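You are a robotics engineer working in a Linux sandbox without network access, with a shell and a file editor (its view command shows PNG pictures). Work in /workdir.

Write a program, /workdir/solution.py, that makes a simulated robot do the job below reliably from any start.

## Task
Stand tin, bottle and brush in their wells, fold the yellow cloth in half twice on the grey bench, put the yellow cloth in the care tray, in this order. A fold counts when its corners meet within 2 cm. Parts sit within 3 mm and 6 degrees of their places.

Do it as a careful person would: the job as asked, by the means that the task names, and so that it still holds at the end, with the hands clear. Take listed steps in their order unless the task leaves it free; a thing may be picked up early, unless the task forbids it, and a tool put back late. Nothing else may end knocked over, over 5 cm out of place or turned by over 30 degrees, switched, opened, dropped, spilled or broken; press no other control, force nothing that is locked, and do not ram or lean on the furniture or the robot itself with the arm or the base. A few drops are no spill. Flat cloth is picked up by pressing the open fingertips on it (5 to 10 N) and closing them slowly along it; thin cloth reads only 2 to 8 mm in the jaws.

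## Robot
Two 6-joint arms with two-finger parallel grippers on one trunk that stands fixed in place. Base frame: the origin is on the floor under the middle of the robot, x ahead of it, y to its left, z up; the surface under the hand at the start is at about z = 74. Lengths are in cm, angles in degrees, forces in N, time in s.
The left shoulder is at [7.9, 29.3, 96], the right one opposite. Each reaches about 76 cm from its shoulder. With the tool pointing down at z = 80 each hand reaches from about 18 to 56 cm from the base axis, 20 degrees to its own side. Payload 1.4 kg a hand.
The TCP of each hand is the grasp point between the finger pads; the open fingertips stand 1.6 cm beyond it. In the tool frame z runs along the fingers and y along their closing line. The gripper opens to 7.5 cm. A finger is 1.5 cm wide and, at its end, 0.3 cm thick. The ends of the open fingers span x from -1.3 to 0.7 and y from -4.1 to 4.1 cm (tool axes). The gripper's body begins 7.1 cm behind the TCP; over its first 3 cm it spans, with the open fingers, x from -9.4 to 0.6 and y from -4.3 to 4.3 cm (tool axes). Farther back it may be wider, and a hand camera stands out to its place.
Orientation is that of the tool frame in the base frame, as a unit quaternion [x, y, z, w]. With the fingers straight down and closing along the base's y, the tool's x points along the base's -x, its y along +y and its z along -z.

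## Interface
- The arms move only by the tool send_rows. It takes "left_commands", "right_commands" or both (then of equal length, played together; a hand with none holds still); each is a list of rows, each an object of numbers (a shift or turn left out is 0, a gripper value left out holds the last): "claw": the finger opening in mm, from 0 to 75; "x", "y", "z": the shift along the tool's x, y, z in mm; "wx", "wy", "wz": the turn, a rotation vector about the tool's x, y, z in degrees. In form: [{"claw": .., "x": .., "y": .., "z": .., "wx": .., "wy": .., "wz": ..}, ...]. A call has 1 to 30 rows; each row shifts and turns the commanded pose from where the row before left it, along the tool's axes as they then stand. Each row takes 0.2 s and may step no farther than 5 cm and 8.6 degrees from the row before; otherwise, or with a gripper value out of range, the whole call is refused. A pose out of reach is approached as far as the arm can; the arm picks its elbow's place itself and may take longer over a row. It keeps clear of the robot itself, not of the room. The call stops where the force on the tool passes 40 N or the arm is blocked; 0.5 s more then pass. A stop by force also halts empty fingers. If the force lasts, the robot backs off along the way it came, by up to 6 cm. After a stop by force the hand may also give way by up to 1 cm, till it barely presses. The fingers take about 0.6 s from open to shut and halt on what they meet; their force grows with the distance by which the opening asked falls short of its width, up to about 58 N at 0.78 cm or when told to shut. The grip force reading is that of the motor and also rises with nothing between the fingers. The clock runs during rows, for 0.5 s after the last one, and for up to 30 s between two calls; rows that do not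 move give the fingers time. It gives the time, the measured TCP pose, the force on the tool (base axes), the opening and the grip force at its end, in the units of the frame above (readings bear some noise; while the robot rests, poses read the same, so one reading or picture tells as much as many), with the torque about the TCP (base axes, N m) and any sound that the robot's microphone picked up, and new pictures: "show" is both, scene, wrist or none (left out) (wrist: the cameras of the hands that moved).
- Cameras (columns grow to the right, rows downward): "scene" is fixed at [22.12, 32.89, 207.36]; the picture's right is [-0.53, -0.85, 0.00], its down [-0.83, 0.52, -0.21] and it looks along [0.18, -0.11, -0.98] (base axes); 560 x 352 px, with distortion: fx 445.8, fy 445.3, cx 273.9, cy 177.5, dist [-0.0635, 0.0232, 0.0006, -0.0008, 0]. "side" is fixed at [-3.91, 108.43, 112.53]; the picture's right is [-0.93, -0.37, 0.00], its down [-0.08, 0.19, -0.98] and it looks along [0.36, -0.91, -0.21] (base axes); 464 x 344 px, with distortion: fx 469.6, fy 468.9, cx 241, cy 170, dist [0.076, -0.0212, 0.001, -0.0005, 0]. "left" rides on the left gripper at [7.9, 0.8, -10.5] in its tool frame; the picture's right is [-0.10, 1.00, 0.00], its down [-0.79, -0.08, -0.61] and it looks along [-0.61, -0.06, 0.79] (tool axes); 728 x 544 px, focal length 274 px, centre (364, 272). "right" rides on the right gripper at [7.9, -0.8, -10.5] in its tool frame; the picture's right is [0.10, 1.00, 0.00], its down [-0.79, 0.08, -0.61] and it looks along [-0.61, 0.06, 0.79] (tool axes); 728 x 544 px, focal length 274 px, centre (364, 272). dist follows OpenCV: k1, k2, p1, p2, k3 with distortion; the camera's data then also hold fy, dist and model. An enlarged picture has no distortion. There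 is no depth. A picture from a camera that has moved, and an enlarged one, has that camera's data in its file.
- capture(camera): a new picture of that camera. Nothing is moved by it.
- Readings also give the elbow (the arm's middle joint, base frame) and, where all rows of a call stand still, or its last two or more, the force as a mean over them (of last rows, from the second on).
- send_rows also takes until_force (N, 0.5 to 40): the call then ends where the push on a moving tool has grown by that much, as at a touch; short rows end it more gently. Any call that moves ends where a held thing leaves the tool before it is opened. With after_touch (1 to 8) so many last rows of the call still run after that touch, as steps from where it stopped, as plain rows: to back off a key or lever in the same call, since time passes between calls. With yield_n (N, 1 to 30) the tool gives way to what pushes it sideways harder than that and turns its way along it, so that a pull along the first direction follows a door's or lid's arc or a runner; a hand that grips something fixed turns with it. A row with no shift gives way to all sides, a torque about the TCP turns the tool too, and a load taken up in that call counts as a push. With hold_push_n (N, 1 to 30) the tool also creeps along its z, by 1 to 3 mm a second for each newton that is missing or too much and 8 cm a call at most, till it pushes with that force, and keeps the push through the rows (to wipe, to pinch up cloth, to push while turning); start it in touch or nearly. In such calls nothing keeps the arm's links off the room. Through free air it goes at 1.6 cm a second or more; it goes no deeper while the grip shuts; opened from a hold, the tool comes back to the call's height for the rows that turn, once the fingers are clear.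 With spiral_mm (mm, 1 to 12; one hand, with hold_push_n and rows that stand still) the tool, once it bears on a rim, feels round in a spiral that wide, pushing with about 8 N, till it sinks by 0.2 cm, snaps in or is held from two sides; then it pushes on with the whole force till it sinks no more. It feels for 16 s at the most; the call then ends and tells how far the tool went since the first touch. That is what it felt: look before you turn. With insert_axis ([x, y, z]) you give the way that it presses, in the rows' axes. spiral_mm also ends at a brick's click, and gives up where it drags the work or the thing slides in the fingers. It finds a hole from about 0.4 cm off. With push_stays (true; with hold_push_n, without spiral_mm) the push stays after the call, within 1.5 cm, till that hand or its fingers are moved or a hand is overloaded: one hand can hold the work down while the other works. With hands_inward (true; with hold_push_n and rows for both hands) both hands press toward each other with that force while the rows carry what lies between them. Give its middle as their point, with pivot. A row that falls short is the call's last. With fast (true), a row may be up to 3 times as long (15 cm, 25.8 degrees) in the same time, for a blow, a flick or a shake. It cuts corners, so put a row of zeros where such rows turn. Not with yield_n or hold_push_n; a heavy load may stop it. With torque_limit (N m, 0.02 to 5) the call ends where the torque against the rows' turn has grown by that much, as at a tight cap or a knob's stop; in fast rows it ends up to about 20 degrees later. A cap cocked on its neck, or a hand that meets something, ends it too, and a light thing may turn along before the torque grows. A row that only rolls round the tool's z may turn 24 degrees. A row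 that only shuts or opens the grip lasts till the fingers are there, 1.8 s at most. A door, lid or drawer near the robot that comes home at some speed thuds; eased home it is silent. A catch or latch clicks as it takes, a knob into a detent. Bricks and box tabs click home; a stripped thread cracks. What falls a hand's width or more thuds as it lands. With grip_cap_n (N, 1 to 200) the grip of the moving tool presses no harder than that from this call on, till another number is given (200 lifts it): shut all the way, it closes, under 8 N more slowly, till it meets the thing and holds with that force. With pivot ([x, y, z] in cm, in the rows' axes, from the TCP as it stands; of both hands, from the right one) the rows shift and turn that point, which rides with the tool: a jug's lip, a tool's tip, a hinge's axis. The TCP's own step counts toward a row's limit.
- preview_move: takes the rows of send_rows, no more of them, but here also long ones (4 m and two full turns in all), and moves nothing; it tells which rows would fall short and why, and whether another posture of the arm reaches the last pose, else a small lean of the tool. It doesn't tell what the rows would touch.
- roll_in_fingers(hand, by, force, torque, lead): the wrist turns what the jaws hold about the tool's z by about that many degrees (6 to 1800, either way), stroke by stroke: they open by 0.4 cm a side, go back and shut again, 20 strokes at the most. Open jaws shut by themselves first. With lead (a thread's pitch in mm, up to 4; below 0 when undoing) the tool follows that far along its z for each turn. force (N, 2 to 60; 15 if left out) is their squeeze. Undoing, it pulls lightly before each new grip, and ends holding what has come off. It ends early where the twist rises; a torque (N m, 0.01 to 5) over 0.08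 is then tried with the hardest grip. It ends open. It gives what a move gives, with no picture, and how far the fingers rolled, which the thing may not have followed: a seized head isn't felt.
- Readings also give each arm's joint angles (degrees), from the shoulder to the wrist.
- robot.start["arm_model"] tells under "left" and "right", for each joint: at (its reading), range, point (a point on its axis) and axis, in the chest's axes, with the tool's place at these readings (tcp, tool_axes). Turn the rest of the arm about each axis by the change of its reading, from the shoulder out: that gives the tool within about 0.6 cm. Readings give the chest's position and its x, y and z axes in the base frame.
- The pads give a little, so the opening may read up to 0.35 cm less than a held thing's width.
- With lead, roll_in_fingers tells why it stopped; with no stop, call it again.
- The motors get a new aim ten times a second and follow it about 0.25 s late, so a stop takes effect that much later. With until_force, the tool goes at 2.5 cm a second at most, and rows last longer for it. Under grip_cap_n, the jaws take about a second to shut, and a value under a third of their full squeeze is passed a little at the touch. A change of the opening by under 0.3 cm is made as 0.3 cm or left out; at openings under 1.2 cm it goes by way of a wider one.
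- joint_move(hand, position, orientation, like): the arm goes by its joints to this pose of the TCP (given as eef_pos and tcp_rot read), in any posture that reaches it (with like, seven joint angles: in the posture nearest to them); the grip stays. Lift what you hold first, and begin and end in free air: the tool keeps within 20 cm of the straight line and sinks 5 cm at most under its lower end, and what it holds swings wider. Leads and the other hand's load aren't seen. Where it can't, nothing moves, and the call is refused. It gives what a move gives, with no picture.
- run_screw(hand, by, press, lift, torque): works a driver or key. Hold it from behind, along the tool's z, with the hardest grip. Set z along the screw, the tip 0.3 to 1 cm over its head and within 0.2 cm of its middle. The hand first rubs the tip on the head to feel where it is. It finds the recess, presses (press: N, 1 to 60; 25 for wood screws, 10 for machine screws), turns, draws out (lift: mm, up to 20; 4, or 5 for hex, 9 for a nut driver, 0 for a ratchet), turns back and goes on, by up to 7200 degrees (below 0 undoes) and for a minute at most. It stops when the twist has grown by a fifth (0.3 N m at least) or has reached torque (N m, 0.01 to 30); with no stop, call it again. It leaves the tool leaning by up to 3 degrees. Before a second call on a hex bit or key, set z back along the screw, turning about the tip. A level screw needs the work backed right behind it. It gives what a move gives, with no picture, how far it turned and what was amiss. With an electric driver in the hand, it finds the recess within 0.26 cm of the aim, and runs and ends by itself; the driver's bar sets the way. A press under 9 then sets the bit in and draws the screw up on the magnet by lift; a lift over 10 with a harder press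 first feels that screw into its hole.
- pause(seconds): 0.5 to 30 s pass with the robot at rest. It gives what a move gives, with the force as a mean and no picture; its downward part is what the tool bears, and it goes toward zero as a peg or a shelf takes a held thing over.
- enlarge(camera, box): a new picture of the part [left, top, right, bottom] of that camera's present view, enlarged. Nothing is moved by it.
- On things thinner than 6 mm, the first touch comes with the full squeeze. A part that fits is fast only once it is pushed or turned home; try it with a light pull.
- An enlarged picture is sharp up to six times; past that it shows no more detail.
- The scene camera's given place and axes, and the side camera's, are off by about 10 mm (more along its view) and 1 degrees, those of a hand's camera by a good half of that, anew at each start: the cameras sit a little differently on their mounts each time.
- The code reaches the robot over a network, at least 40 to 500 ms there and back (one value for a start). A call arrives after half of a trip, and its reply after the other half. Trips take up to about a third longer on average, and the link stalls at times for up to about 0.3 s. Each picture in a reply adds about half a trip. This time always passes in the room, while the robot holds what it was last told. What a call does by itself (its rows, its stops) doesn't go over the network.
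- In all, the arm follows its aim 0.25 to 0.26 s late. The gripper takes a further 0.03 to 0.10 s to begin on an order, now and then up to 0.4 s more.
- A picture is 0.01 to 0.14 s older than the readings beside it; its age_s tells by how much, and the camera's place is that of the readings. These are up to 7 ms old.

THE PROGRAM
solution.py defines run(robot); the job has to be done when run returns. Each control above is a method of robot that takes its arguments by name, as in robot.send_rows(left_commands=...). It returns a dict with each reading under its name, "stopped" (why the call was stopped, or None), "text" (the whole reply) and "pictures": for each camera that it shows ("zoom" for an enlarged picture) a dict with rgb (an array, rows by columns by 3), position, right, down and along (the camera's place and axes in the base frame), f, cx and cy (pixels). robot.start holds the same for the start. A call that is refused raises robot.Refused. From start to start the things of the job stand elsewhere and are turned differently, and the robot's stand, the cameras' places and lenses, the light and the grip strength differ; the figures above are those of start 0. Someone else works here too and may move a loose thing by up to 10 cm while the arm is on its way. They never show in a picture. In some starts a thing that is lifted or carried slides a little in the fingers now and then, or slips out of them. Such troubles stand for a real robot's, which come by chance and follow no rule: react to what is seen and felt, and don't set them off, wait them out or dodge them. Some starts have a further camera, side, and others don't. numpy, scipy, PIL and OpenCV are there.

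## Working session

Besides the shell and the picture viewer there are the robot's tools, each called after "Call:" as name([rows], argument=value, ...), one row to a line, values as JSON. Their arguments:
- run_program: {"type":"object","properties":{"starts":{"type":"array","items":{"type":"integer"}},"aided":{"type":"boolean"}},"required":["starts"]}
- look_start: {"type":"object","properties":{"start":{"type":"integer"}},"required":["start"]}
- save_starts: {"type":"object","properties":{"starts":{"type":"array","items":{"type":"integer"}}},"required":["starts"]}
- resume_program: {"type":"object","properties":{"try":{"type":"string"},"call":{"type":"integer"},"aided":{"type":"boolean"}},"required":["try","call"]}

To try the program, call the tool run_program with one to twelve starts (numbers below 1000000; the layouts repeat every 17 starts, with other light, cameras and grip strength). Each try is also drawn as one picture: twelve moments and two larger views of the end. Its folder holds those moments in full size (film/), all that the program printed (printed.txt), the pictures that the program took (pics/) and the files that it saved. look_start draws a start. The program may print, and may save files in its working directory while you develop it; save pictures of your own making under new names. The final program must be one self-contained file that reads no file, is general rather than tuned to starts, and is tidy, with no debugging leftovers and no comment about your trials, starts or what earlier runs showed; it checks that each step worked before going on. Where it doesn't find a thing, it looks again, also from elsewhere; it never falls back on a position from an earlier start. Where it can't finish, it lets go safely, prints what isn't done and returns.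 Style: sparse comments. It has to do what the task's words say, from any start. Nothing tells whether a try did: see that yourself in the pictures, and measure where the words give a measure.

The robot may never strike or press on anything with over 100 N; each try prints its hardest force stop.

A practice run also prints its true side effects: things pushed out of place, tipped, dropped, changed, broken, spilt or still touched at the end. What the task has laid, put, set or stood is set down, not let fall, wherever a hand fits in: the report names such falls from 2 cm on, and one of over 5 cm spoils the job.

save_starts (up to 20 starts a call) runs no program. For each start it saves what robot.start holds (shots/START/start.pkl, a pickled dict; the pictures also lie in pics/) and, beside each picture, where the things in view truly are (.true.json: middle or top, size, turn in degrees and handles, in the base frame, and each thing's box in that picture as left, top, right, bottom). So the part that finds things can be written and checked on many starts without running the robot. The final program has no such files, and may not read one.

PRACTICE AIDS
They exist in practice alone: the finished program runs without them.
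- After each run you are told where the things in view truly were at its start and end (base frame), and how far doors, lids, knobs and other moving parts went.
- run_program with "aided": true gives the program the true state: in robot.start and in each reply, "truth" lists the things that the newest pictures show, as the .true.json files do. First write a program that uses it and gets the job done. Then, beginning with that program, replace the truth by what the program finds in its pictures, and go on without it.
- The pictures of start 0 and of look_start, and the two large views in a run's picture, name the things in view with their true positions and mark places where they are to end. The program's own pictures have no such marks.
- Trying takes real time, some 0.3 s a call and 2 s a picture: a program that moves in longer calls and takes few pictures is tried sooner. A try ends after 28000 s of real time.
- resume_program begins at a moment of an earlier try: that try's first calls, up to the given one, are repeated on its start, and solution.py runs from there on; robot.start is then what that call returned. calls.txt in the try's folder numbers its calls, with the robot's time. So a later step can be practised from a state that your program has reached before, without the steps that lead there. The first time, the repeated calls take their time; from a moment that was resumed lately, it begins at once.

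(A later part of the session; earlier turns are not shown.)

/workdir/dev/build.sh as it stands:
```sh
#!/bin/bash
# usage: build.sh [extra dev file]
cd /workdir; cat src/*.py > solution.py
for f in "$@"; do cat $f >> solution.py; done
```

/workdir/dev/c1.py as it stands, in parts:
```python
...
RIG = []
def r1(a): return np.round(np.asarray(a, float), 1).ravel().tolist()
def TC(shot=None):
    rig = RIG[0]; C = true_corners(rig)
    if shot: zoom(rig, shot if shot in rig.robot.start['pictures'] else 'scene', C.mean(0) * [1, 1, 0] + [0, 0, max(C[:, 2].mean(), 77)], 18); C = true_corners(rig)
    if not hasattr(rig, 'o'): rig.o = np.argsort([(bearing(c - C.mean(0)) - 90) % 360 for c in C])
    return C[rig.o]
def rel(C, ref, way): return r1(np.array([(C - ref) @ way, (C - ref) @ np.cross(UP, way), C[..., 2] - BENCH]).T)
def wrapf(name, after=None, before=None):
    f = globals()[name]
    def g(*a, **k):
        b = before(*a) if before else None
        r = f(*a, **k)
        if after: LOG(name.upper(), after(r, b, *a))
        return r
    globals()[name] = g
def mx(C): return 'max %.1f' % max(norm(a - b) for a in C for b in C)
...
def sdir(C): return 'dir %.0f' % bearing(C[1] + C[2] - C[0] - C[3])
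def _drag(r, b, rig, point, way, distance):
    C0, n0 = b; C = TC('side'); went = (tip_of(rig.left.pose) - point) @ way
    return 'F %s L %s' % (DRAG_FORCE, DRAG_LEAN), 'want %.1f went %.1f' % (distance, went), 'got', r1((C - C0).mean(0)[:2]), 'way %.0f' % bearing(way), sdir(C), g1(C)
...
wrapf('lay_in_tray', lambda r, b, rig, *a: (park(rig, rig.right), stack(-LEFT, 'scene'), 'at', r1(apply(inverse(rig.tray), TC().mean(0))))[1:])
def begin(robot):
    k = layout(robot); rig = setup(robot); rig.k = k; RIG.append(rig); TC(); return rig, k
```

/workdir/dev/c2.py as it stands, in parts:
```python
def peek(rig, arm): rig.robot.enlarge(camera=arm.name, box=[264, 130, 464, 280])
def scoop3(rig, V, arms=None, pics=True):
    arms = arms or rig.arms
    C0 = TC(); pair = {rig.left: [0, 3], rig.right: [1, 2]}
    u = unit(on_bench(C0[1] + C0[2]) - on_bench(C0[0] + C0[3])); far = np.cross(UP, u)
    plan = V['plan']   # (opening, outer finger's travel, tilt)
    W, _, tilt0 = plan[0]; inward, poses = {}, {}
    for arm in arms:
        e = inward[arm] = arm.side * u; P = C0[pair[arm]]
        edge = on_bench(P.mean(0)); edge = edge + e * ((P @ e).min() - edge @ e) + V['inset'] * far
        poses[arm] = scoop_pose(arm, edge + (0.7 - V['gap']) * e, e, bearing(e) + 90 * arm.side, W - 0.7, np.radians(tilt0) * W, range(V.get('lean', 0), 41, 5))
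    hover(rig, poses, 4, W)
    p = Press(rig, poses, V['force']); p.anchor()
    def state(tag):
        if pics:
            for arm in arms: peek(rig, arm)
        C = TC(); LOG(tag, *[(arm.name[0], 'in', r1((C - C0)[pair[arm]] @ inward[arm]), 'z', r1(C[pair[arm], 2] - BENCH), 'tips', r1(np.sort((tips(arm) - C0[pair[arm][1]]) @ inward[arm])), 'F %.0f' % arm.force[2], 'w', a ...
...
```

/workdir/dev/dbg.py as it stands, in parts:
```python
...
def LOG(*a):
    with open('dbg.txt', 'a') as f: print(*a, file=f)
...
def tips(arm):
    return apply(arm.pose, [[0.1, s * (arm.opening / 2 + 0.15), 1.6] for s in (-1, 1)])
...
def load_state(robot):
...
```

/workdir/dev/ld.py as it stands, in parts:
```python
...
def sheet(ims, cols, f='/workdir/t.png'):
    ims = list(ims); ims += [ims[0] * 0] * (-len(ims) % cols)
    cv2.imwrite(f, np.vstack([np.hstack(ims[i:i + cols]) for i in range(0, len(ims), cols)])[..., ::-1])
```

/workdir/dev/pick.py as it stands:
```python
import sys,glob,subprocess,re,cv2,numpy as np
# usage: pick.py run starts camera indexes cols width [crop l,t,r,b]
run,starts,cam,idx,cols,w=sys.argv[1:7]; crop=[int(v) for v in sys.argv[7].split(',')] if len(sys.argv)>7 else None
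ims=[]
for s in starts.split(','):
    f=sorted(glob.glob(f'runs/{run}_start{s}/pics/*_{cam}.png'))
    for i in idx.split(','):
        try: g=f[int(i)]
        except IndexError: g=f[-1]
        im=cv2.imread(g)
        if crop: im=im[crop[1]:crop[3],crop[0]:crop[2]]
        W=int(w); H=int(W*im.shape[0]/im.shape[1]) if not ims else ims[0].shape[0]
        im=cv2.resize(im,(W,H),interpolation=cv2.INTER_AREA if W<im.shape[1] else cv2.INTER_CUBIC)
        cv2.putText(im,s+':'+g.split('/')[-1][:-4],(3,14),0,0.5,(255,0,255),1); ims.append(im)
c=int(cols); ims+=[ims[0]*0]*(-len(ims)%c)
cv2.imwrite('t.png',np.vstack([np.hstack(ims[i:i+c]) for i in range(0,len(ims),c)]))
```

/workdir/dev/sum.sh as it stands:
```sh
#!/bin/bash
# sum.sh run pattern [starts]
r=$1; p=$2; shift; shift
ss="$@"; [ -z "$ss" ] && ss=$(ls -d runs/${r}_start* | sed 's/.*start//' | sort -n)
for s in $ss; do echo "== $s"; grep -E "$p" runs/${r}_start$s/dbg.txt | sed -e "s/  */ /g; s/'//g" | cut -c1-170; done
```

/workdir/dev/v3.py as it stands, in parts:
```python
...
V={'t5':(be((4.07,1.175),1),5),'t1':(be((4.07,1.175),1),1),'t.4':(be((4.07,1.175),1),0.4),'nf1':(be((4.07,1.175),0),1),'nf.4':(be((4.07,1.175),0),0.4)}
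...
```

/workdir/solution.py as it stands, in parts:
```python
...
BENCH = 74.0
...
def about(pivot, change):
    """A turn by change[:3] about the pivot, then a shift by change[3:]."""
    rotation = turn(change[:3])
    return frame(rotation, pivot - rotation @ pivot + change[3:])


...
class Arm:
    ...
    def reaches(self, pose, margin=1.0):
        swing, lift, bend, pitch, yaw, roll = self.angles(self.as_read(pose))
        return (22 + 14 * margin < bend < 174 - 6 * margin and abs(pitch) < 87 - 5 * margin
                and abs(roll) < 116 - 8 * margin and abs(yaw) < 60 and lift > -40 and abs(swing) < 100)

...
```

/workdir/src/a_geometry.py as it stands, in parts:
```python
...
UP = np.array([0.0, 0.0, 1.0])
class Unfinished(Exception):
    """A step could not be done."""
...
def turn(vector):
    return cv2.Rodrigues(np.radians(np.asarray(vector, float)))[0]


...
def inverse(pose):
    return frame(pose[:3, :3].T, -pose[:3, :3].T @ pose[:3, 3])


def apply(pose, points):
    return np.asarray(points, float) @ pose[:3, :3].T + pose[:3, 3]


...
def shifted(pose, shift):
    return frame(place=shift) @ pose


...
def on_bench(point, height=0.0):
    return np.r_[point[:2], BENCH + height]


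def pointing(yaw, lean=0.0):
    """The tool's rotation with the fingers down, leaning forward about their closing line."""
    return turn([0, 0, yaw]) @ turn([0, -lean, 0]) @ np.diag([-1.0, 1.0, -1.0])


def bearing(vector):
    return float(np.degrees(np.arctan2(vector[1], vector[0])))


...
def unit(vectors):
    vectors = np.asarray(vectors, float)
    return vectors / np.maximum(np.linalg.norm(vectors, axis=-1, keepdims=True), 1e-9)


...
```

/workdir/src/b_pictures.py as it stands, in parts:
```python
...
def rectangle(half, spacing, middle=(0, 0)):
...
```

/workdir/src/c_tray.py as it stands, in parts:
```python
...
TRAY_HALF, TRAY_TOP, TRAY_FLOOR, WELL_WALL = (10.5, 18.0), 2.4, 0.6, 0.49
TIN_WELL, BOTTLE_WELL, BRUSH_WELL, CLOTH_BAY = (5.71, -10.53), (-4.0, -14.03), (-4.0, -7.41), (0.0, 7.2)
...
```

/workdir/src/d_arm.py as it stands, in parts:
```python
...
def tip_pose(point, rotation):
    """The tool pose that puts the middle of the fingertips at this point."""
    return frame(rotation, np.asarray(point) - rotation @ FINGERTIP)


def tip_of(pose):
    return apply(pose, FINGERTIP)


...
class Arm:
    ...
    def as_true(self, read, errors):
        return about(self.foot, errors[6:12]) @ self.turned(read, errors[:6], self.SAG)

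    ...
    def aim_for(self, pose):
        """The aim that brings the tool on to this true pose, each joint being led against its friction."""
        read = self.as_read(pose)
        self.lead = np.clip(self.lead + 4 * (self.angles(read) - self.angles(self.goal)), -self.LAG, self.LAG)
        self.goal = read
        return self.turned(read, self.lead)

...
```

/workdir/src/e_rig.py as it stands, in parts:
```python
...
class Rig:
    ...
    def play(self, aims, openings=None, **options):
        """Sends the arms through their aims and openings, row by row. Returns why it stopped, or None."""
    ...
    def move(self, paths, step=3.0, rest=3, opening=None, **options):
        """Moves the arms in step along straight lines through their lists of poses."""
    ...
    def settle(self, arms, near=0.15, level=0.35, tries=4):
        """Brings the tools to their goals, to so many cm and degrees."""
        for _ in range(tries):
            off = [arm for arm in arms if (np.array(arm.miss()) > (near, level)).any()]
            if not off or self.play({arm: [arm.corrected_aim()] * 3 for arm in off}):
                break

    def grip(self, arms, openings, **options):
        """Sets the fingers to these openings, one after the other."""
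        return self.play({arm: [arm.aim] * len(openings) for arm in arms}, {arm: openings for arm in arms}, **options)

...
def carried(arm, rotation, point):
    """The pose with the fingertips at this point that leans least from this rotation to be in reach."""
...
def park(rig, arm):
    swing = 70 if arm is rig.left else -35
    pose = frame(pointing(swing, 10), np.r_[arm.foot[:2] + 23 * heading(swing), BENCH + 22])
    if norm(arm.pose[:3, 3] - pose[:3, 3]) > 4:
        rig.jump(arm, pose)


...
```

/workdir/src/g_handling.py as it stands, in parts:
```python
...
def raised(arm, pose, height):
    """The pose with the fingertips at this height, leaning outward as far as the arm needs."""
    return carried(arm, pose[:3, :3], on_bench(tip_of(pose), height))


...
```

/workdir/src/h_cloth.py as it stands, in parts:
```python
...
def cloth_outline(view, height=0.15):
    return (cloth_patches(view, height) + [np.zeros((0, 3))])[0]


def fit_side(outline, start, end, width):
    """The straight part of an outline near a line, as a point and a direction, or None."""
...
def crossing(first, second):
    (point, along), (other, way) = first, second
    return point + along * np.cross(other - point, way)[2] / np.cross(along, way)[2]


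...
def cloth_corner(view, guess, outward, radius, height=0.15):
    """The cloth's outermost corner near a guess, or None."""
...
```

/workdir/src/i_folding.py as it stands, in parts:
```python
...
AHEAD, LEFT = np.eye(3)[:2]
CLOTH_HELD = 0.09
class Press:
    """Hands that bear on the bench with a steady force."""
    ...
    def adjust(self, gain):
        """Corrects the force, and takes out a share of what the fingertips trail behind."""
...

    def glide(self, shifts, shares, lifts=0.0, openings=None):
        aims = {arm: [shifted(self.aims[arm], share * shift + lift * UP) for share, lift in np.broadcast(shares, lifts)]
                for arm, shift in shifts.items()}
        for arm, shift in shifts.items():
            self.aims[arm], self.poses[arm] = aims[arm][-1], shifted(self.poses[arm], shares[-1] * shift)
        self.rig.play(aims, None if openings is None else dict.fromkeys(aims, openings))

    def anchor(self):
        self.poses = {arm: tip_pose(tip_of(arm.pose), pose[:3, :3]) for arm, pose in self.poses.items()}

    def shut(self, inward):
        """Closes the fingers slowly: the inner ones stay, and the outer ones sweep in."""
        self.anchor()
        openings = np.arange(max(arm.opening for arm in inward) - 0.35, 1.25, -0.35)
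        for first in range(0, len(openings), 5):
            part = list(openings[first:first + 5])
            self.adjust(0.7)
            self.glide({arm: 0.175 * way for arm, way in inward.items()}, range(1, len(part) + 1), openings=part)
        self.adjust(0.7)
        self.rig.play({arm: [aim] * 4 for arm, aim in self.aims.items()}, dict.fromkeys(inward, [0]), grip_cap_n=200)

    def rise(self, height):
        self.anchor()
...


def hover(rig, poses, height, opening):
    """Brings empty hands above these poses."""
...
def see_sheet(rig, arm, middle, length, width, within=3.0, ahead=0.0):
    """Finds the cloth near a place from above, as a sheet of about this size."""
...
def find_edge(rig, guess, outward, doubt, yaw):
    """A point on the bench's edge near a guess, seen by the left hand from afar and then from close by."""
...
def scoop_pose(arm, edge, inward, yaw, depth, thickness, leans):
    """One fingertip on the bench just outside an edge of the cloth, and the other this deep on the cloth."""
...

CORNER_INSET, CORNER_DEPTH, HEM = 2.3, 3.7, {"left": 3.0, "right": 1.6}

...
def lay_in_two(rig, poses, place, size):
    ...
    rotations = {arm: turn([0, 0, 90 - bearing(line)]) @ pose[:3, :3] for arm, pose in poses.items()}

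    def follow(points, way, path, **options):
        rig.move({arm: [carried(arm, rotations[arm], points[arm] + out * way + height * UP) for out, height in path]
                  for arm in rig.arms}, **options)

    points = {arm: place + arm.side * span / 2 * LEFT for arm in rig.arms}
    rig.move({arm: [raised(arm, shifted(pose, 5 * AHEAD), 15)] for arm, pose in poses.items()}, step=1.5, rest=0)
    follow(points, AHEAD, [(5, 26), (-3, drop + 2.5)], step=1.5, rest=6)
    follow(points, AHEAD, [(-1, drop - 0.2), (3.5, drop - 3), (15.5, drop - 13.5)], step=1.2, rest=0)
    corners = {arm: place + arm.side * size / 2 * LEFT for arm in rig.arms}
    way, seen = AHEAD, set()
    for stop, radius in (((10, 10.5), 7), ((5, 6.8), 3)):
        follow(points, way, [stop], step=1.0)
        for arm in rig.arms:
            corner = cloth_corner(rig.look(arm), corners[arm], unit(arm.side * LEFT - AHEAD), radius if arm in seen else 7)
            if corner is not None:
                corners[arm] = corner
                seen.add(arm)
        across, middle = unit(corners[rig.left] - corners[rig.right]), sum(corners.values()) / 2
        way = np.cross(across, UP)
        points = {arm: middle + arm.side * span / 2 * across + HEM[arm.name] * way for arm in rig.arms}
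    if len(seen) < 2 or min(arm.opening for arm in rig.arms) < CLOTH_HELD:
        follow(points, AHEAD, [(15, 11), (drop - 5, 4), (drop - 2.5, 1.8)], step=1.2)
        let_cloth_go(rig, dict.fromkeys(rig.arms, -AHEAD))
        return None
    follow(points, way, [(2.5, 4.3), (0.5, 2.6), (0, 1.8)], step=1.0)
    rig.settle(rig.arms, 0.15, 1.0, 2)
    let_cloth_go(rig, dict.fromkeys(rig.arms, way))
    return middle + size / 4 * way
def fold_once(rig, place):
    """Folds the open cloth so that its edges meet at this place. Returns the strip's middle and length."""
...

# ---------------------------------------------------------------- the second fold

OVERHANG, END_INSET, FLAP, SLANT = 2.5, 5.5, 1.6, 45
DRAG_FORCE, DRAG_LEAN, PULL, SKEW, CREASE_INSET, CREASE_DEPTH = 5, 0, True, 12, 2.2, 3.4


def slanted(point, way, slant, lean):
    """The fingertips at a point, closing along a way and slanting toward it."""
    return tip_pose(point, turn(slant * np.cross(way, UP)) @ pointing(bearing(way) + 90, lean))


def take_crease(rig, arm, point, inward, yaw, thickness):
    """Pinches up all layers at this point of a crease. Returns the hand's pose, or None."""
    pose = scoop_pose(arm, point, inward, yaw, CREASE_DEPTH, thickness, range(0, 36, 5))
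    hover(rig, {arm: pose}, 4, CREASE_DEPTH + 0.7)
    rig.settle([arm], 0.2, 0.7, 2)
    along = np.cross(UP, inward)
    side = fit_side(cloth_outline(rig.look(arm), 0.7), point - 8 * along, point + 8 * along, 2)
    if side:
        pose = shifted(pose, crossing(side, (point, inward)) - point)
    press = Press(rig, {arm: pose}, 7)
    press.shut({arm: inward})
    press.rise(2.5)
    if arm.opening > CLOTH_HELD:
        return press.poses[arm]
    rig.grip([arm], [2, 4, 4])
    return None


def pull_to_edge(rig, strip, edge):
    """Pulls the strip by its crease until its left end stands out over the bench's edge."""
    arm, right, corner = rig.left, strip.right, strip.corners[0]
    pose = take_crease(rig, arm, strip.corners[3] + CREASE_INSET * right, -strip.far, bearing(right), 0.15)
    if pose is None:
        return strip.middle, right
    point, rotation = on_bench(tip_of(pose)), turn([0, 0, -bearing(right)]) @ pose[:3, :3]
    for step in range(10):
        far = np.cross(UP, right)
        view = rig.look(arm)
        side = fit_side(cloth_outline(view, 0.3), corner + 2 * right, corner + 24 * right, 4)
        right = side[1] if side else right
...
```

```bash
cd /workdir; cat > dev/tile.py <<'EOF'
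import sys,glob,cv2,numpy as np
# tile.py cols width files...
c,W=int(sys.argv[1]),int(sys.argv[2]); ims=[]
for g in sys.argv[3:]:
    im=cv2.imread(g); H=int(W*im.shape[0]/im.shape[1]) if not ims else ims[0].shape[0]
    im=cv2.resize(im,(W,H),interpolation=cv2.INTER_AREA); cv2.putText(im,g.split('/')[1].split('start')[-1]+':'+g.split('/')[-1][:-4],(3,14),0,0.5,(255,0,255),1); ims.append(im)
ims+=[ims[0]*0]*(-len(ims)%c)
cv2.imwrite('t.png',np.vstack([np.hstack(ims[i:i+c]) for i in range(0,len(ims),c)]))
EOF
dev/sum.sh 037 '^( S|LIFT|resu|UNF)' | sed -e 's/[][(),{}:]//g'; f=($(ls runs/037_start8/pics/*zoom.png | tail -12)); python dev/tile.py 6 260 ${f[0]} ${f[2]} ${f[4]} ${f[6]} ${f[8]} ${f[10]} ${f[1]} ${f[3]} ${f[5]} ${f[7]} ${f[9]} ${f[11]}
```

```text
== 8
resumed off by -0.01 0.03 -0.01 0. 0. -0.02
 STEP l in 0.0 0.0 z 0.2 0.1 tips 0.1 2.7 F 11 w 2.33 r in -0.1 0.0 z 0.1 0.1 tips -0.3 2.3 F 8 w 2.28
 STEP l in 2.2 1.4 z 0.1 0.1 tips 1.5 4.1 F 12 w 2.3 r in 2.8 2.9 z 0.1 0.1 tips 2.6 5.2 F 6 w 2.26
 STEP l in 2.3 1.5 z 0.1 0.1 tips 1.9 4.1 F 9 w 1.89 r in 2.7 2.9 z 0.2 0.2 tips 2.7 4.9 F 8 w 1.87
 STEP l in 2.0 1.3 z 0.1 0.1 tips 2.4 3.8 F 10 w 1.21 r in 1.8 2.0 z 1.4 1.1 tips 2.2 3.6 F 9 w 1.19
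 SHUT l in 3.6 1.9 z 0.1 0.1 tips 2.7 3.1 F 9 w 0.14 r in 1.8 2.5 z 2.3 1.4 tips 1.9 2.4 F 11 w 0.29
LIFT l in 2.2 1.4 z 0.2 0.1 tips 3.0 3.4 F 1 w 0.14 r in 1.9 2.3 z 5.7 4.8 tips 1.9 2.5 F 1 w 0.29
```

View /workdir/t.png

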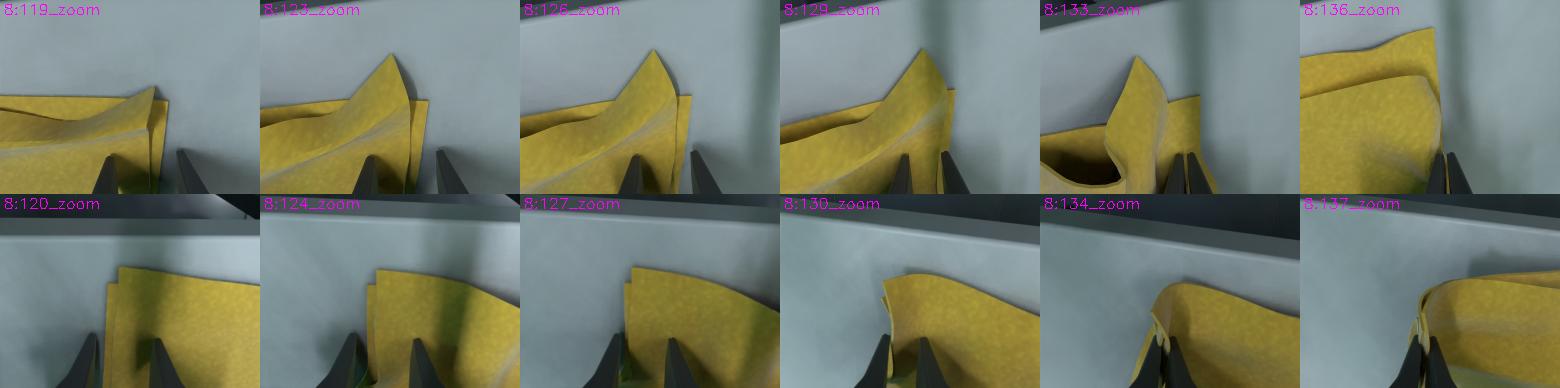

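```bash
cd /workdir; dev/sum.sh 032 '^(V|DOWN2|GAPS2|TAKE2)' | sed -e 's/[][(),{}:]//g' | cut -c1-150; python dev/pick.py 032 1,11,2,3,4,6,8,9 zoom -1 4 380
```

```text
== 1
V 1 2.6 inset 4.5 flap 2.6 apex 9 roll 45 roll2 40 h 1.2 k 1
TAKE2 w 3.78 under -1.5 -4.5 0.5 -1.7 -4.5 0.0 shut -2.4 -4.7 0.5 -2.5 -4.5 -0.2 flap 2.76 2.62 None
DOWN2 held 1.6 1.0 1.9 0.1 0.0 4.2 free 0.7 -0.1 0.4 1.3 -0.7 0.1 tip -2.7 3.2 1.1  2.3 -1.4 -0.1
GAPS2 held 1.1 1.0 1.6 0.0 -0.2 1.4 free 0.9 -0.1 0.4 1.4 -0.7 0.1 max 2.3
== 2
V 2 2.0 inset 7.0 flap 2.6 apex 9 roll 45 roll2 40 h 1.2 k 2
TAKE2 w 0.17 under -1.9 -7.4 0.1 -1.8 -6.6 0.1 shut -1.6 -7.1 0.1 -1.6 -6.7 0.1 flap 1.85 1.85 None
DOWN2 held -0.4 1.6 1.5 -15.9 -3.6 0.1 free 0.1 0.2 0.7 0.7 -0.7 0.1 tip -2.2 7.1 1.1 -2.9 0.7 0.9
GAPS2 held -0.8 1.0 1.5 -16.4 -3.6 0.1 free -0.5 -0.3 0.7 0.1 -1.3 0.1 max 16.7
== 3
V 3 2.6 inset 2.5 flap 3.4 apex 9 roll 45 roll2 40 h 1.2 k 3
TAKE2 w 0.25 under -2.5 -2.6 0.5 -2.6 -2.4 -0.1 shut -1.3 -3.2 2.7 -1.6 -2.1 1.5 flap 2.17 1.65 None
DOWN2 held 0.4 -0.5 3.1 -0.1 0.4 2.8 free 0.8 -0.1 0.3 1.0 0.2 0.1 tip -1.9 2.4 1.1 -0.2 0.3 1.3
GAPS2 held 1.2 -0.9 1.1 0.5 0.1 0.8 free 0.9 -0.4 0.1 1.1 0.1 0.1 max 1.4
== 4
V 4 2.0 inset 4.5 flap 3.4 apex 9 roll 45 roll2 40 h 1.2 k 4
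TAKE2 w 0.23 under -2.5 -4.5 0.2 -2.4 -4.5 0.1 shut -1.7 -4.0 0.2 -1.5 -3.7 0.9 flap 1.79 1.54 None
DOWN2 held 0.3 -0.9 1.7 -3.1 0.7 3.4 free 0.2 -0.5 0.2 0.2 -0.4 0.1 tip -2.2 3.7 1.4 -3.5 2. 1.3
GAPS2 held 0.1 -1.4 1.6 -0.9 -0.3 1.6 free -0.1 -0.9 0.2 -0.1 -0.7 0.1 max 1.7
== 6
V 6 2.0 inset 2.5 flap 2.6 apex 12 roll 45 roll2 40 h 1.2 k 6
TAKE2 w 0.0 under 1.3 -3.3 0.1 1.1 -1.7 0.8 shut 1.0 -3.2 0.1 0.8 -1.5 0.8 flap 1.5 0.9 None
DOWN2 held -29.3 -0.8 0.1 -29.5 0.8 0.8 free -0.3 -0.8 0.1 0.3 -0.3 0.1 tip -1.5 1.0 0.8 -2.5 0.9 1.1
GAPS2 held -29.3 -0.9 0.2 -29.6 0.4 0.5 free -0.3 -1.5 0.1 0.0 -1.1 0.1 max 29.7
== 8
V 8 2.0 inset 7.0 flap 2.6 apex 12 roll 45 roll2 40 h 1.2 k 8
TAKE2 w 0.0 under 2.8 -7.1 0.5 2.7 -6.9 0.1 shut 3.2 -6.6 0.5 3.2 -6.4 0.1 flap 3.23 3.23 None
DOWN2 held -30.0 -0.1 0.5 -30.0 0.1 0.1 free -0.2 0.4 0.9 0.2 -0.4 0.1 tip -3.5 5.6 1.2 -2.5 1.1 0.8
GAPS2 held -30.0 -0.1 0.5 -30.1 0.2 0.1 free -0.6 -0.2 0.8 -0.1 -1.0 0.1 max 30.0
== 9
V 9 2.6 inset 2.5 flap 3.4 apex 12 roll 45 roll2 40 h 1.2 k 9
TAKE2 w 0.25 under -2.5 -2.8 0.8 -2.7 -2.3 1.1 shut -2.7 -3.3 1.4 -2.3 -2.5 2.2 flap 2.76 2.76 None
DOWN2 held -0.2 -1.0 2.5 -1.5 0.2 3.2 free -0.5 -1.7 0.1 -0.0 -1.1 0.1 tip -2.8 2.7 1.0  0.8 -0.7 -0.7
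GAPS2 held 0.5 -1.2 0.9 -0.0 0.2 0.8 free -0.2 -1.8 0.1 0.3 -1.1 0.1 max 2.1
== 11
V 11 2.6 inset 7.0 flap 3.4 apex 12 roll 45 roll2 40 h 1.2 k 11
TAKE2 w 4.69 under -1.5 -7.8 0.4 -2.0 -6.2 0.1 shut -3.8 -7.9 0.3 -4.2 -6.2 0.0 flap 4.13 4.43 None
DOWN2 held -12.7 -0.5 2.5 -11.4 0.4 4.1 free 15.6 -2.7 0.6 15.6 -3.1 0.1 tip -5.4 3.8 1.6 -0.2 2.6 8.5
GAPS2 held -0.4 -0.5 4.6 0.4 -0.7 2.9 free 19.6 -3.0 0.6 19.5 -3.3 0.1 max 20.6
```

View /workdir/t.png

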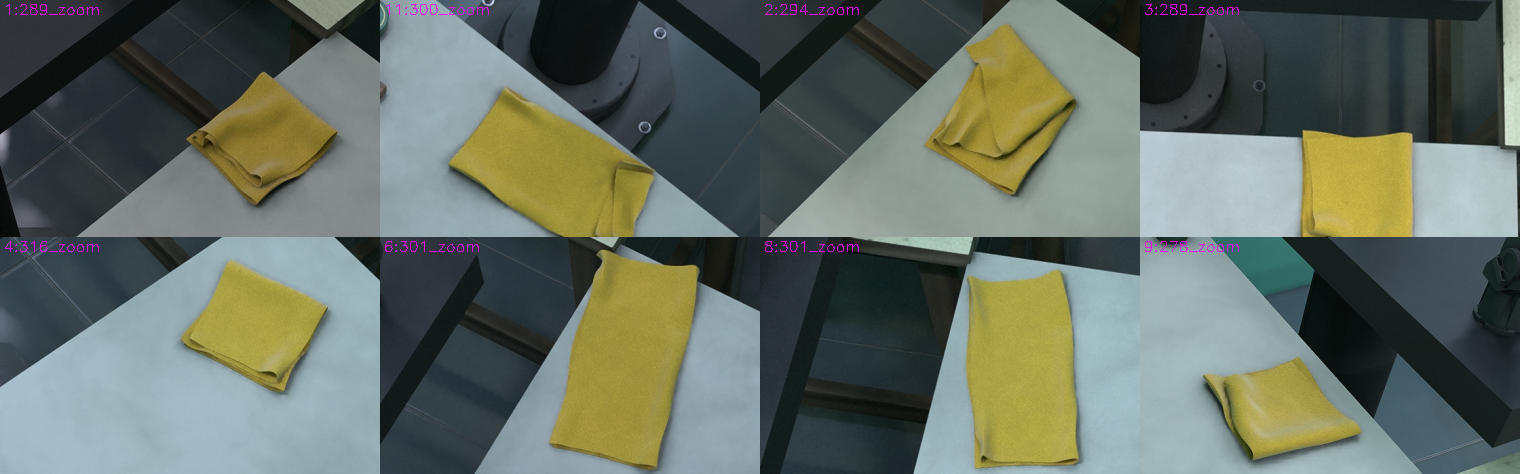

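```bash
cd /workdir; cp -r src bak/src_e; python - <<'EOF'
s=open('src/i_folding.py').read()
a=s.index("# ---------------------------------------------------------------- the second fold")
s=s[:a]+'''# ---------------------------------------------------------------- the second fold

END_INSET, END_DEPTH, END_RISE, END_FORCE, FLAP, SLANT = 2.8, 3.7, 0.3, 12, 3.2, 30


def slanted(point, way, slant, lean=0.0):
    """The fingertips at a point, closing along a way and slanting toward it."""
    return tip_pose(point, turn(slant * np.cross(way, UP)) @ pointing(bearing(way) + 90, lean))


def take_edge(rig, arm, sheet, inset, depth, rise, force):
    """Pinches up all layers of a sheet's right side, this far from its near corner. Returns whether they are held."""
    corner, inward, along = sheet.corners[1], -sheet.right, sheet.far
    for look in (True, False):
        pose = scoop_pose(arm, corner + inset * along, inward, bearing(along), depth, rise, range(0, 41, 5))
        if look:
            hover(rig, {arm: pose}, 4, depth + 0.7)
            rig.settle([arm], 0.2, 0.7, 2)
            view = rig.look(arm)
            seen = cloth_corner(view, corner, -unit(inward + along), 3, 0.3) if inset < 5 else None
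            corner = corner if seen is None else seen
            point = corner + inset * along
            side = fit_side(cloth_outline(view, 0.3), point - 4 * along, point + 4 * along, 2)
            if side:
                corner = corner + crossing(side, (point, inward)) - point
    press = Press(rig, {arm: pose}, force)
    press.shut({arm: inward})
    press.rise(3)
    return arm.opening > CLOTH_HELD


def lay_in_four(rig, strip, crease):
    """Pulls the held right end until the strip's middle is at this y, and lays it on the left end."""
    arm, right, half = rig.left, strip.right, strip.length / 2

    def follow(point, path, **options):
        poses = [slanted(point + out * right + height * UP, right, slant) for out, height, slant in path]
        rig.move({arm: [carried(arm, pose[:3, :3], tip_of(pose)) for pose in poses]}, **options)

    pull = max(strip.middle[1] - crease, 0)
    corner = strip.corners[0] + pull * right
    end = corner + END_INSET * strip.far + FLAP * right
    if pull > 0:
        follow(end, [(2 * half - 2 * FLAP - pull - 1, 6, 0), (2 * half - 2 * FLAP - 3.5, 8, 0)], step=1.2, rest=2)
    for stop, radius in (((12, 9.5, 10), 6), ((4.5, 6.5, 20), 3)):
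        follow(end, [stop], step=1.2)
        view, far = rig.look(arm), np.cross(UP, right)
        seen = cloth_corner(view, corner, -unit(right + far), radius, 0.3)
        corner = corner if seen is None else seen
        side = fit_side(cloth_outline(view, 0.3), corner + 0.5 * far, corner + 14 * far, 1.5)
        right = np.cross(side[1], UP) if side and radius > 3 else right
        end = corner + END_INSET * np.cross(UP, right) + FLAP * right
    if seen is None:
        raise Unfinished("the strip's left end was not seen")
    follow(end, [(1.5, 3.8, SLANT), (0.3, 2.2, SLANT), (0, 1.2, SLANT)], step=0.8)
    rig.settle([arm], 0.15, 1.0, 2)
    let_end_go(rig, arm, right)
    return corner + half / 2 * right + strip.width / 2 * np.cross(UP, right), right


def let_end_go(rig, arm, way):
    """Lifts the upper finger off the held end, and draws the lower one out from under it."""
    pose = arm.as_true(arm.goal, arm.errors)
    upward = pose[:3, 1] * np.sign(pose[:3, 1] @ way)
    openings = [1.3, 2, 2.7, 3.4, 4.1, 4.5, 4.5, 4.5, 4.5]
    rig.play({arm: [arm.aim_for(shifted(pose, opening / 2 * upward)) for opening in openings]}, {arm: openings})
    UNHOOKED(rig)
    rig.move({arm: [shifted(pose, 2.25 * upward - out * way + height * UP) for out, height in ((4.5, 0.8), (6, 7))]}, step=0.6)


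def UNHOOKED(rig):
    pass


def fold_again(rig, middle, size, crease):
    """Folds the strip so that its crease lies near this y. Returns the stack's middle and its crease's side."""
    park(rig, rig.right)
    for attempt in range(4):
        strip = see_sheet(rig, rig.left, middle, size, size / 2, 4.0)
        if take_edge(rig, rig.left, strip, END_INSET, END_DEPTH, END_RISE, END_FORCE):
            return lay_in_four(rig, strip, crease)
        middle = strip.middle
    raise Unfinished("the cloth could not be folded a second time")


# ---------------------------------------------------------------- laying the cloth in the tray

LIFT, CREASE_DEPTH, CREASE_RISE, CREASE_FORCE = 7, 3.4, 1.0, 9


def lay_in_tray(rig, middle, right, size):
    arm = rig.right
    park(rig, rig.left)
    for attempt in range(3):
        stack = see_sheet(rig, arm, middle, size / 2, size / 2, ahead=bearing(right) + 90)
        if take_edge(rig, arm, stack, stack.width / 2, CREASE_DEPTH, CREASE_RISE, CREASE_FORCE):
            break
    else:
        raise Unfinished("the folded cloth could not be picked up")
    way, drop = -rig.tray[:3, 1], stack.length - 1.5
    rotation = turn([0, 0, bearing(way) - bearing(stack.right)]) @ arm.pose[:3, :3]
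    start = apply(rig.tray, np.r_[CLOTH_BAY, TRAY_FLOOR]) - stack.length / 2 * way
    rig.move({arm: [raised(arm, shifted(arm.pose, 1.0 * way), LIFT)]}, step=1.2, rest=0)
    path = [(-3, LIFT), (drop / 2, LIFT), (drop - 2, 4), (drop, 1.8)]
    rig.move({arm: [carried(arm, rotation, start + out * way + height * UP) for out, height in path]}, step=1.2)
    rig.settle([arm], 0.2, 1.0, 2)
    rig.grip([arm], [1.5, 3, 4, 4])
    rig.move({arm: [raised(arm, shifted(arm.pose, 0.5 * way), 14)]}, step=1.2)


def left_rim(rig):
    return apply(rig.tray, rectangle(TRAY_HALF, 2)[0] @ np.eye(3)[:2])[:, 1].max()


def do_cloth(rig):
    x = max(find_edge(rig, on_bench([27, 22]), -AHEAD, 12, -70)[0] + 5, 30)
    middle, size = fold_once(rig, on_bench([x, max(left_rim(rig) + 4.5, -3) + 15]))
    middle, right = fold_again(rig, middle, size, max(left_rim(rig) + 4.5, -2))
    lay_in_tray(rig, middle, right, size)
'''
s=s.replace('''            self.glide({arm: 0.175 * way for arm, way in inward.items()}, range(1, len(part) + 1), openings=part)''',
'''            self.glide({arm: 0.175 * (way - abs(self.poses[arm][2, 1]) * UP) for arm, way in inward.items()},
                       range(1, len(part) + 1), openings=part)''')
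s=s.replace('''    def glide(self, shifts, shares, lifts=0.0, openings=None):
        aims = {arm: [shifted(self.aims[arm], share * shift + lift * UP) for share, lift in np.broadcast(shares, lifts)]
                for arm, shift in shifts.items()}''','''    def glide(self, shifts, shares, openings=None):
        aims = {arm: [shifted(self.aims[arm], share * shift) for share in shares] for arm, shift in shifts.items()}''')
open('src/i_folding.py','w').write(s)
c=open('dev/c1.py').read()
a=c.index("def _drag("); b=c.index("def begin(")
c=c[:a]+'''def peek(rig, arm):
    if PEEK: rig.robot.enlarge(camera=arm.name, box=[224, 90, 504, 300])
PEEK = True
def stack(way, shot=None):
    C = TC(shot); return 'TL,TR,BR', rel(C[[0, 1, 2]], on_bench(C[3]), way), mx(C)
def _take(r, b, rig, arm, sheet, *a):
    peek(rig, arm); C = TC()
    return (r, arm.opening, 'from tip', rel(C[1:3], tip_of(arm.pose), sheet.right)) if arm is rig.left else (r, arm.opening, stack(sheet.right))
wrapf('take_edge', _take)
def _down(rig, arm, way, *a):
    peek(rig, arm); C = TC(); F = on_bench(C[3]); LOG('DOWN2', stack(way), 'tip', rel(tip_of(arm.pose), F, way), 'dir %.0f' % bearing(way))
wrapf('let_end_go', None, _down)
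def UNHOOKED(rig): peek(rig, rig.left); LOG('UNHOOKED', stack(-LEFT))
wrapf('lay_in_four', lambda r, b, rig, s, crease: (peek(rig, rig.left), stack(r[1], 'side'), 'crease %.1f wanted %.1f' % (TC()[:, 1].mean() - 15, crease))[1:])
wrapf('lay_in_tray', lambda r, b, rig, *a: (park(rig, rig.right), stack(-LEFT, 'scene'), 'at', r1(apply(inverse(rig.tray), TC().mean(0))))[1:])
'''+c[b:]
open('dev/c1.py','w').write(c)
EOF
cat > dev/y2.py <<'EOF'
@guarded
def run(robot):
    rig, extra = load_state(robot); RIG.append(rig)
    C = TC(); middle = on_bench(C.mean(0) + 7.5 * AHEAD)
    middle, right = fold_again(rig, middle, 30.3, max(left_rim(rig) + 4.5, -2))
    lay_in_tray(rig, middle, right, 30.3)
EOF
dev/build.sh dev/dbg.py dev/states.py dev/c1.py dev/y2.py; grep -n "def raised" -A8 src/g_handling.py
```

```text
76:def raised(arm, pose, height):
77-    """The pose with the fingertips at this height, leaning outward as far as the arm needs."""
78-    return carried(arm, pose[:3, :3], on_bench(tip_of(pose), height))
79-
80-
81-def go_above(rig, arm, pose):
82-    """Brings an empty hand above a pose, by a way that passes over everything on the bench."""
83-    if tip_of(arm.pose)[2] < BENCH + SAFE_HEIGHT - 1:
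84-        rig.move({arm: [raised(arm, arm.pose, SAFE_HEIGHT)]}, step=2.0)
```

Call:
resume_program(try="036_start8", call=81, aided=true)

```text
start 8: the program ran to its end; ended at 244 s after 75 calls; force stops 0; side effects: none; picture: runs/038_start8/film.png
truly, at the start (base frame, cm): green wax tin middle [38.9, -13.2, 75.2], turned -73.0 degrees; wooden polishing brush middle [37.7, -28.7, 75.4], turned -7.0 degrees; leather cream bottle middle [41.9, -38.1, 77.4], turned -104.0 degrees; yellow cloth middle [50.4, 15.3, 74.1], its own corners [[33.3, 29.5, 74.1], [36.2, -0.6, 74.1], [66.5, 1.6, 74.1], [63.7, 31.7, 74.1]], 100% lying open; grey bench top [73.7, -9.7, 74.0], turned -90.0 degrees; care tray top [57.5, -17.0, 74.6], turned -90.0 degrees; wooden care tray middle [57.5, -24.2, 75.2], turned -90.0 degrees
truly, at the end (base frame, cm): green wax tin middle [38.9, -13.2, 75.2], turned -73.0 degrees; wooden polishing brush middle [37.7, -28.7, 75.4], turned -7.0 degrees; leather cream bottle middle [41.9, -38.1, 77.4], turned -104.0 degrees; yellow cloth middle [58.0, -16.5, 75.2], its own corners [[51.3, -7.6, 74.8], [53.2, -7.5, 76.2], [52.1, -10.8, 76.7], [53.1, -7.9, 74.7]], 28% lying open; grey bench top [73.7, -9.7, 74.0], turned -90.0 degrees; care tray top [57.5, -17.0, 74.6], turned -90.0 degrees
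```

```bash
cd /workdir; dev/sum.sh 038 '^[A-Z]' | sed -e 's/[][(),{}:]//g'; python dev/tile.py 4 380 $(ls runs/038_start8/pics/*zoom.png | tail -8)
```

```text
== 8
CLOTH_CORNER 2 -0.1 0.1 0.1 1 -0.7 -0.3 0.8
TAKE_EDGE True 0.42 from tip 1.5 -1.0 3.6 1.0 -2.1 2.1
CLOTH_CORNER 3 -0.2 -0.0 0.1 0 0.1 0.4 0.2
CLOTH_CORNER 0 0.0 0.1 0.2 3 -0.3 -0.2 0.1
DOWN2 TLTRBR 0.2 -0.4 0.3 3.9 1.6 3.2 4.5 0.4 2.0 max 5.3 tip 3.5 2.5 1.1 dir -93
UNHOOKED TLTRBR 0.3 -0.3 0.1 3.1 0.5 4.6 4.0 -0.1 3.5 max 5.5
LAY_IN_FOUR TLTRBR 0.2 -0.3 0.1 -0.2 0.6 2.7 2.1 0.3 3.3 max 3.8 crease 1.3 wanted -0.3
TAKE_EDGE True 0.75 TLTRBR 0.2 -0.3 0.1 -0.1 0.7 2.7 2.8 0.8 3.2 max 4.3
LAY_IN_TRAY TLTRBR -0.3 -1.8 0.8 -0.4 0.1 2.2 2.9 -1.0 2.7 max 3.8 at -5.1 15.8 1.6
```

View /workdir/t.png

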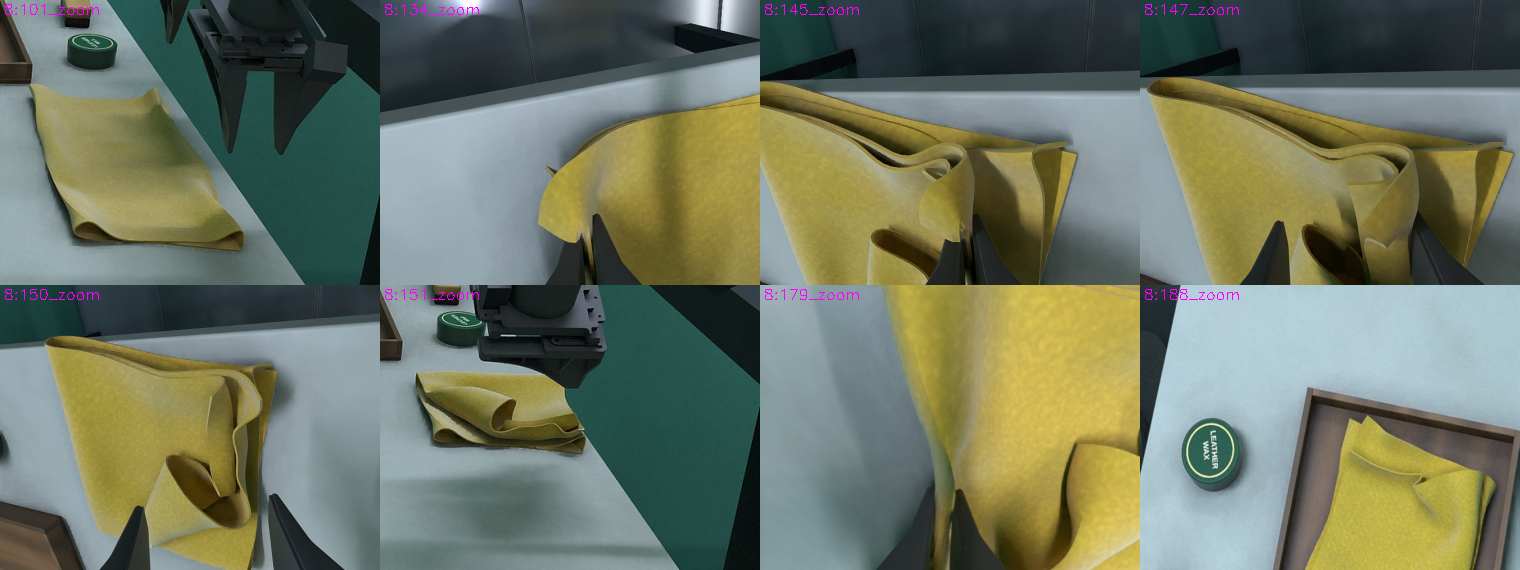

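```bash
cd /workdir; python - <<'EOF'
s=open('src/i_folding.py').read()
s=s.replace('''CORNER_INSET, CORNER_DEPTH, HEM = 2.3, 3.7, {"left": 3.0, "right": 1.6}''','''CORNER_INSET, CORNER_DEPTH, HEM, ASIDE, STRETCH = 2.3, 3.7, {"left": 3.0, "right": 1.6}, 0.0, 0.0''')
s=s.replace("[(5, 26), (-3, drop + 2.5)]","[(6, 26), (0, drop + 2.5)]").replace("[(-1, drop - 0.2), (3.5, drop - 3), (15.5, drop - 13.5)]","[(2, drop - 0.2), (6.5, drop - 3), (17.5, drop - 13.5)]")
s=s.replace("middle + arm.side * span / 2 * across + HEM[arm.name] * way for","middle + (arm.side * (span + STRETCH) / 2 + ASIDE) * across + HEM[arm.name] * way for")
open('src/i_folding.py','w').write(s)
EOF
cat > dev/c2.py <<'EOF'
def scoop3(rig, name, V):
    arms = rig.arms
    C0 = TC('scene'); pair = {rig.left: [0, 3], rig.right: [1, 2]}
    u = unit(on_bench(C0[1] + C0[2]) - on_bench(C0[0] + C0[3])); far = np.cross(UP, u)
    plan = V['plan']   # (opening, outer finger's travel, tilt, lift)
    W, _, tilt0, _ = plan[0]; inward, poses, edges0 = {}, {}, {}
    for arm in arms:
        e = inward[arm] = arm.side * u; P = C0[pair[arm]]
        edge = on_bench(P.mean(0)); edge = edges0[arm] = edge + e * ((P @ e).min() - edge @ e) + 2.5 * far
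        t = np.radians(tilt0)
        for lean in range(0, 41, 5):
            poses[arm] = tip_pose(edge + (W / 2 * np.cos(t) - V['gap']) * e + W / 2 * np.sin(t) * UP, turn(tilt0 * np.cross(e, UP)) @ pointing(bearing(e) + 90 * arm.side, lean))
            if arm.reaches(poses[arm], 1.5): break
    hover(rig, poses, 4, W)
    p = Press(rig, poses, V['force'])
    def state(tag):
        for arm in arms: rig.robot.enlarge(camera=arm.name, box=[264, 110, 464, 280])
        C = TC(); LOG(tag, *[(arm.name[0], 'in', r1((C[pair[arm]] - edges0[arm]) @ inward[arm]), 'z', r1(C[pair[arm], 2] - BENCH), 'tips', r1(np.sort((tips(arm) - edges0[arm]) @ inward[arm])), 'F %.0f' % arm.force[2], 'w', arm.opening) for arm in arms])
    def mid(w, s, t, lift): return s + w / 2 * np.cos(np.radians(t)), lift + abs(w / 2 * np.sin(np.radians(t)) - 0.12) 
    for j, (a, b) in enumerate(zip(plan, plan[1:])):
        a, b = np.array(a, float), np.array(b, float); n = max(int(round((a[0] - b[0]) / 0.35)), 1); aims = {arm: [] for arm in arms}; ops = []
        m = int(max(1, abs(b[2] - a[2]) / 6 / n + 0.99, (b[1] - a[1]) / 0.5 / n + 0.99))
        for k in range(1, n * m + 1):
            c = a + (b - a) * k / n / m; d = np.array(mid(*c)) - mid(*a); ops.append(a[0] + (b[0] - a[0]) * ((k - 1) // m + 1) / n)
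            for arm in arms:
                ch = np.r_[(c[2] - a[2]) * np.cross(inward[arm], UP), d[0] * inward[arm] + d[1] * UP]
                aims[arm].append(about(tip_of(p.aims[arm]), ch) @ p.aims[arm])
                if k == n * m: p.aims[arm] = aims[arm][-1]; p.poses[arm] = about(tip_of(p.poses[arm]), ch) @ p.poses[arm]
        rig.play({arm: x + x[-1:] for arm, x in aims.items()}, dict.fromkeys(arms, ops))
        if j == 0:
            for _ in range(3):
                if max(abs((tip_of(p.poses[arm]) - tip_of(arm.pose)) @ inward[arm]) for arm in arms) < 0.25: break
                p.adjust(0.7); rig.play({arm: [p.aims[arm]] * 3 for arm in arms})
            state(' PUSHED')
            for arm in arms: p.aims[arm] = shifted(p.aims[arm], -0.6 * ((tip_of(p.aims[arm]) - tip_of(arm.pose)) @ inward[arm]) * inward[arm])
    rig.play({arm: [aim] * 4 for arm, aim in p.aims.items()}, dict.fromkeys(arms, [0]), grip_cap_n=200)
    p.anchor(); pts = {a: on_bench(tip_of(a.pose)) for a in arms}
    def at(a, out, h, slant): return carried(a, turn(slant * np.cross(inward[a], UP)) @ pointing(bearing(inward[a]) + 90 * a.side, 5), pts[a] - out * inward[a] + h * UP)
    rig.move({a: [at(a, 0, 4, 0)] for a in arms}, step=0.8); state(' LIFT'); C = TC()
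    LOG('RES', name, *[(a.name[0], 'top%+.1f' % ((C0[pair[a][0]] - C0[pair[a][1]]) @ inward[a]), 'w', a.opening, 'in', r1((C[pair[a]] - tip_of(a.pose)) @ inward[a]), 'up', r1(C[pair[a], 2] - tip_of(a.pose)[2])) for a in arms])
    rig.move({a: [at(a, (pts[a] - edges0[a]) @ inward[a] - 1.8, 1.0, 25)] for a in arms}, step=0.8)
    P = {a: a.as_true(a.goal, a.errors) for a in arms}; up = {a: P[a][:3, 1] * np.sign(P[a][:3, 1] @ inward[a]) for a in arms}; ops = [1.3, 2, 2.7, 3.4, 4.1, 4.1]
    rig.play({a: [a.aim_for(shifted(P[a], o / 2 * up[a])) for o in ops] for a in arms}, dict.fromkeys(arms, ops))
    rig.move({a: [shifted(P[a], 2.05 * up[a] - out * inward[a] + h * UP) for out, h in ((4, 0.5), (4.5, 6))] for a in arms}, step=0.8)
PT = dict(
    A=dict(force=4, gap=0.8, plan=[(4.4, 0, 12, 0), (2.3, 2.0, 12, 0), (2.3, 2.0, 4, 0), (1.25, 3.0, -22, 0)]),
    B=dict(force=5, gap=0.8, plan=[(3.0, 0, 18, 0), (3.0, 3.3, 18, 0), (1.25, 4.8, 5, 1.0)]),
    C=dict(force=6, gap=0.6, plan=[(2.9, 0, 8, 0), (2.2, 0.9, 8, 0), (1.25, 1.8, -22, 0)]),
    D=dict(force=14, gap=0.8, plan=[(4.4, 0, 35, 0), (4.4, 4.3, 35, 0), (1.25, 4.8, 35, 0)]),
    E=dict(force=8, gap=0.8, plan=[(4.4, 0, 10, 0), (2.0, 2.6, 10, 0), (1.25, 3.3, -8, 0.3)]),
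    F=dict(force=8, gap=0.8, plan=[(2.3, 0, 20, 0), (1.3, 2.3, 20, 0), (1.25, 2.5, 20, 0)]))
EOF
cat > dev/y2.py <<'EOF'
@guarded
def run(robot):
    global ASIDE, STRETCH, HEM
    rig, k = begin(robot)
    ASIDE = (0, 0.6, -0.6)[k % 3]; STRETCH = (0, 0.8)[k // 3 % 2]; HEM = [HEM, dict(left=2.3, right=2.3)][k // 6 % 2]; LOG('V', ASIDE, STRETCH, HEM)
    x = max(rig.tray[0, 3] - 24.5 + 5, 30); y = max(rig.tray[1, 3] + 18 + 5, -1)
    fold_once(rig, on_bench([x, y + 15])); LOG('LANDED', r1(TC()[2:, :2] - [[x, y], [x, y + 30]]))
    for j in range(3):
        name = 'ABCDEF'[(k + 2 * j + k // 6 * j) % 6]; scoop3(rig, name, PT[name])
EOF
dev/build.sh dev/dbg.py dev/c1.py dev/c2.py dev/y2.py; python -c "import ast;ast.parse(open('solution.py').read())"
```

```text
(no output)
```

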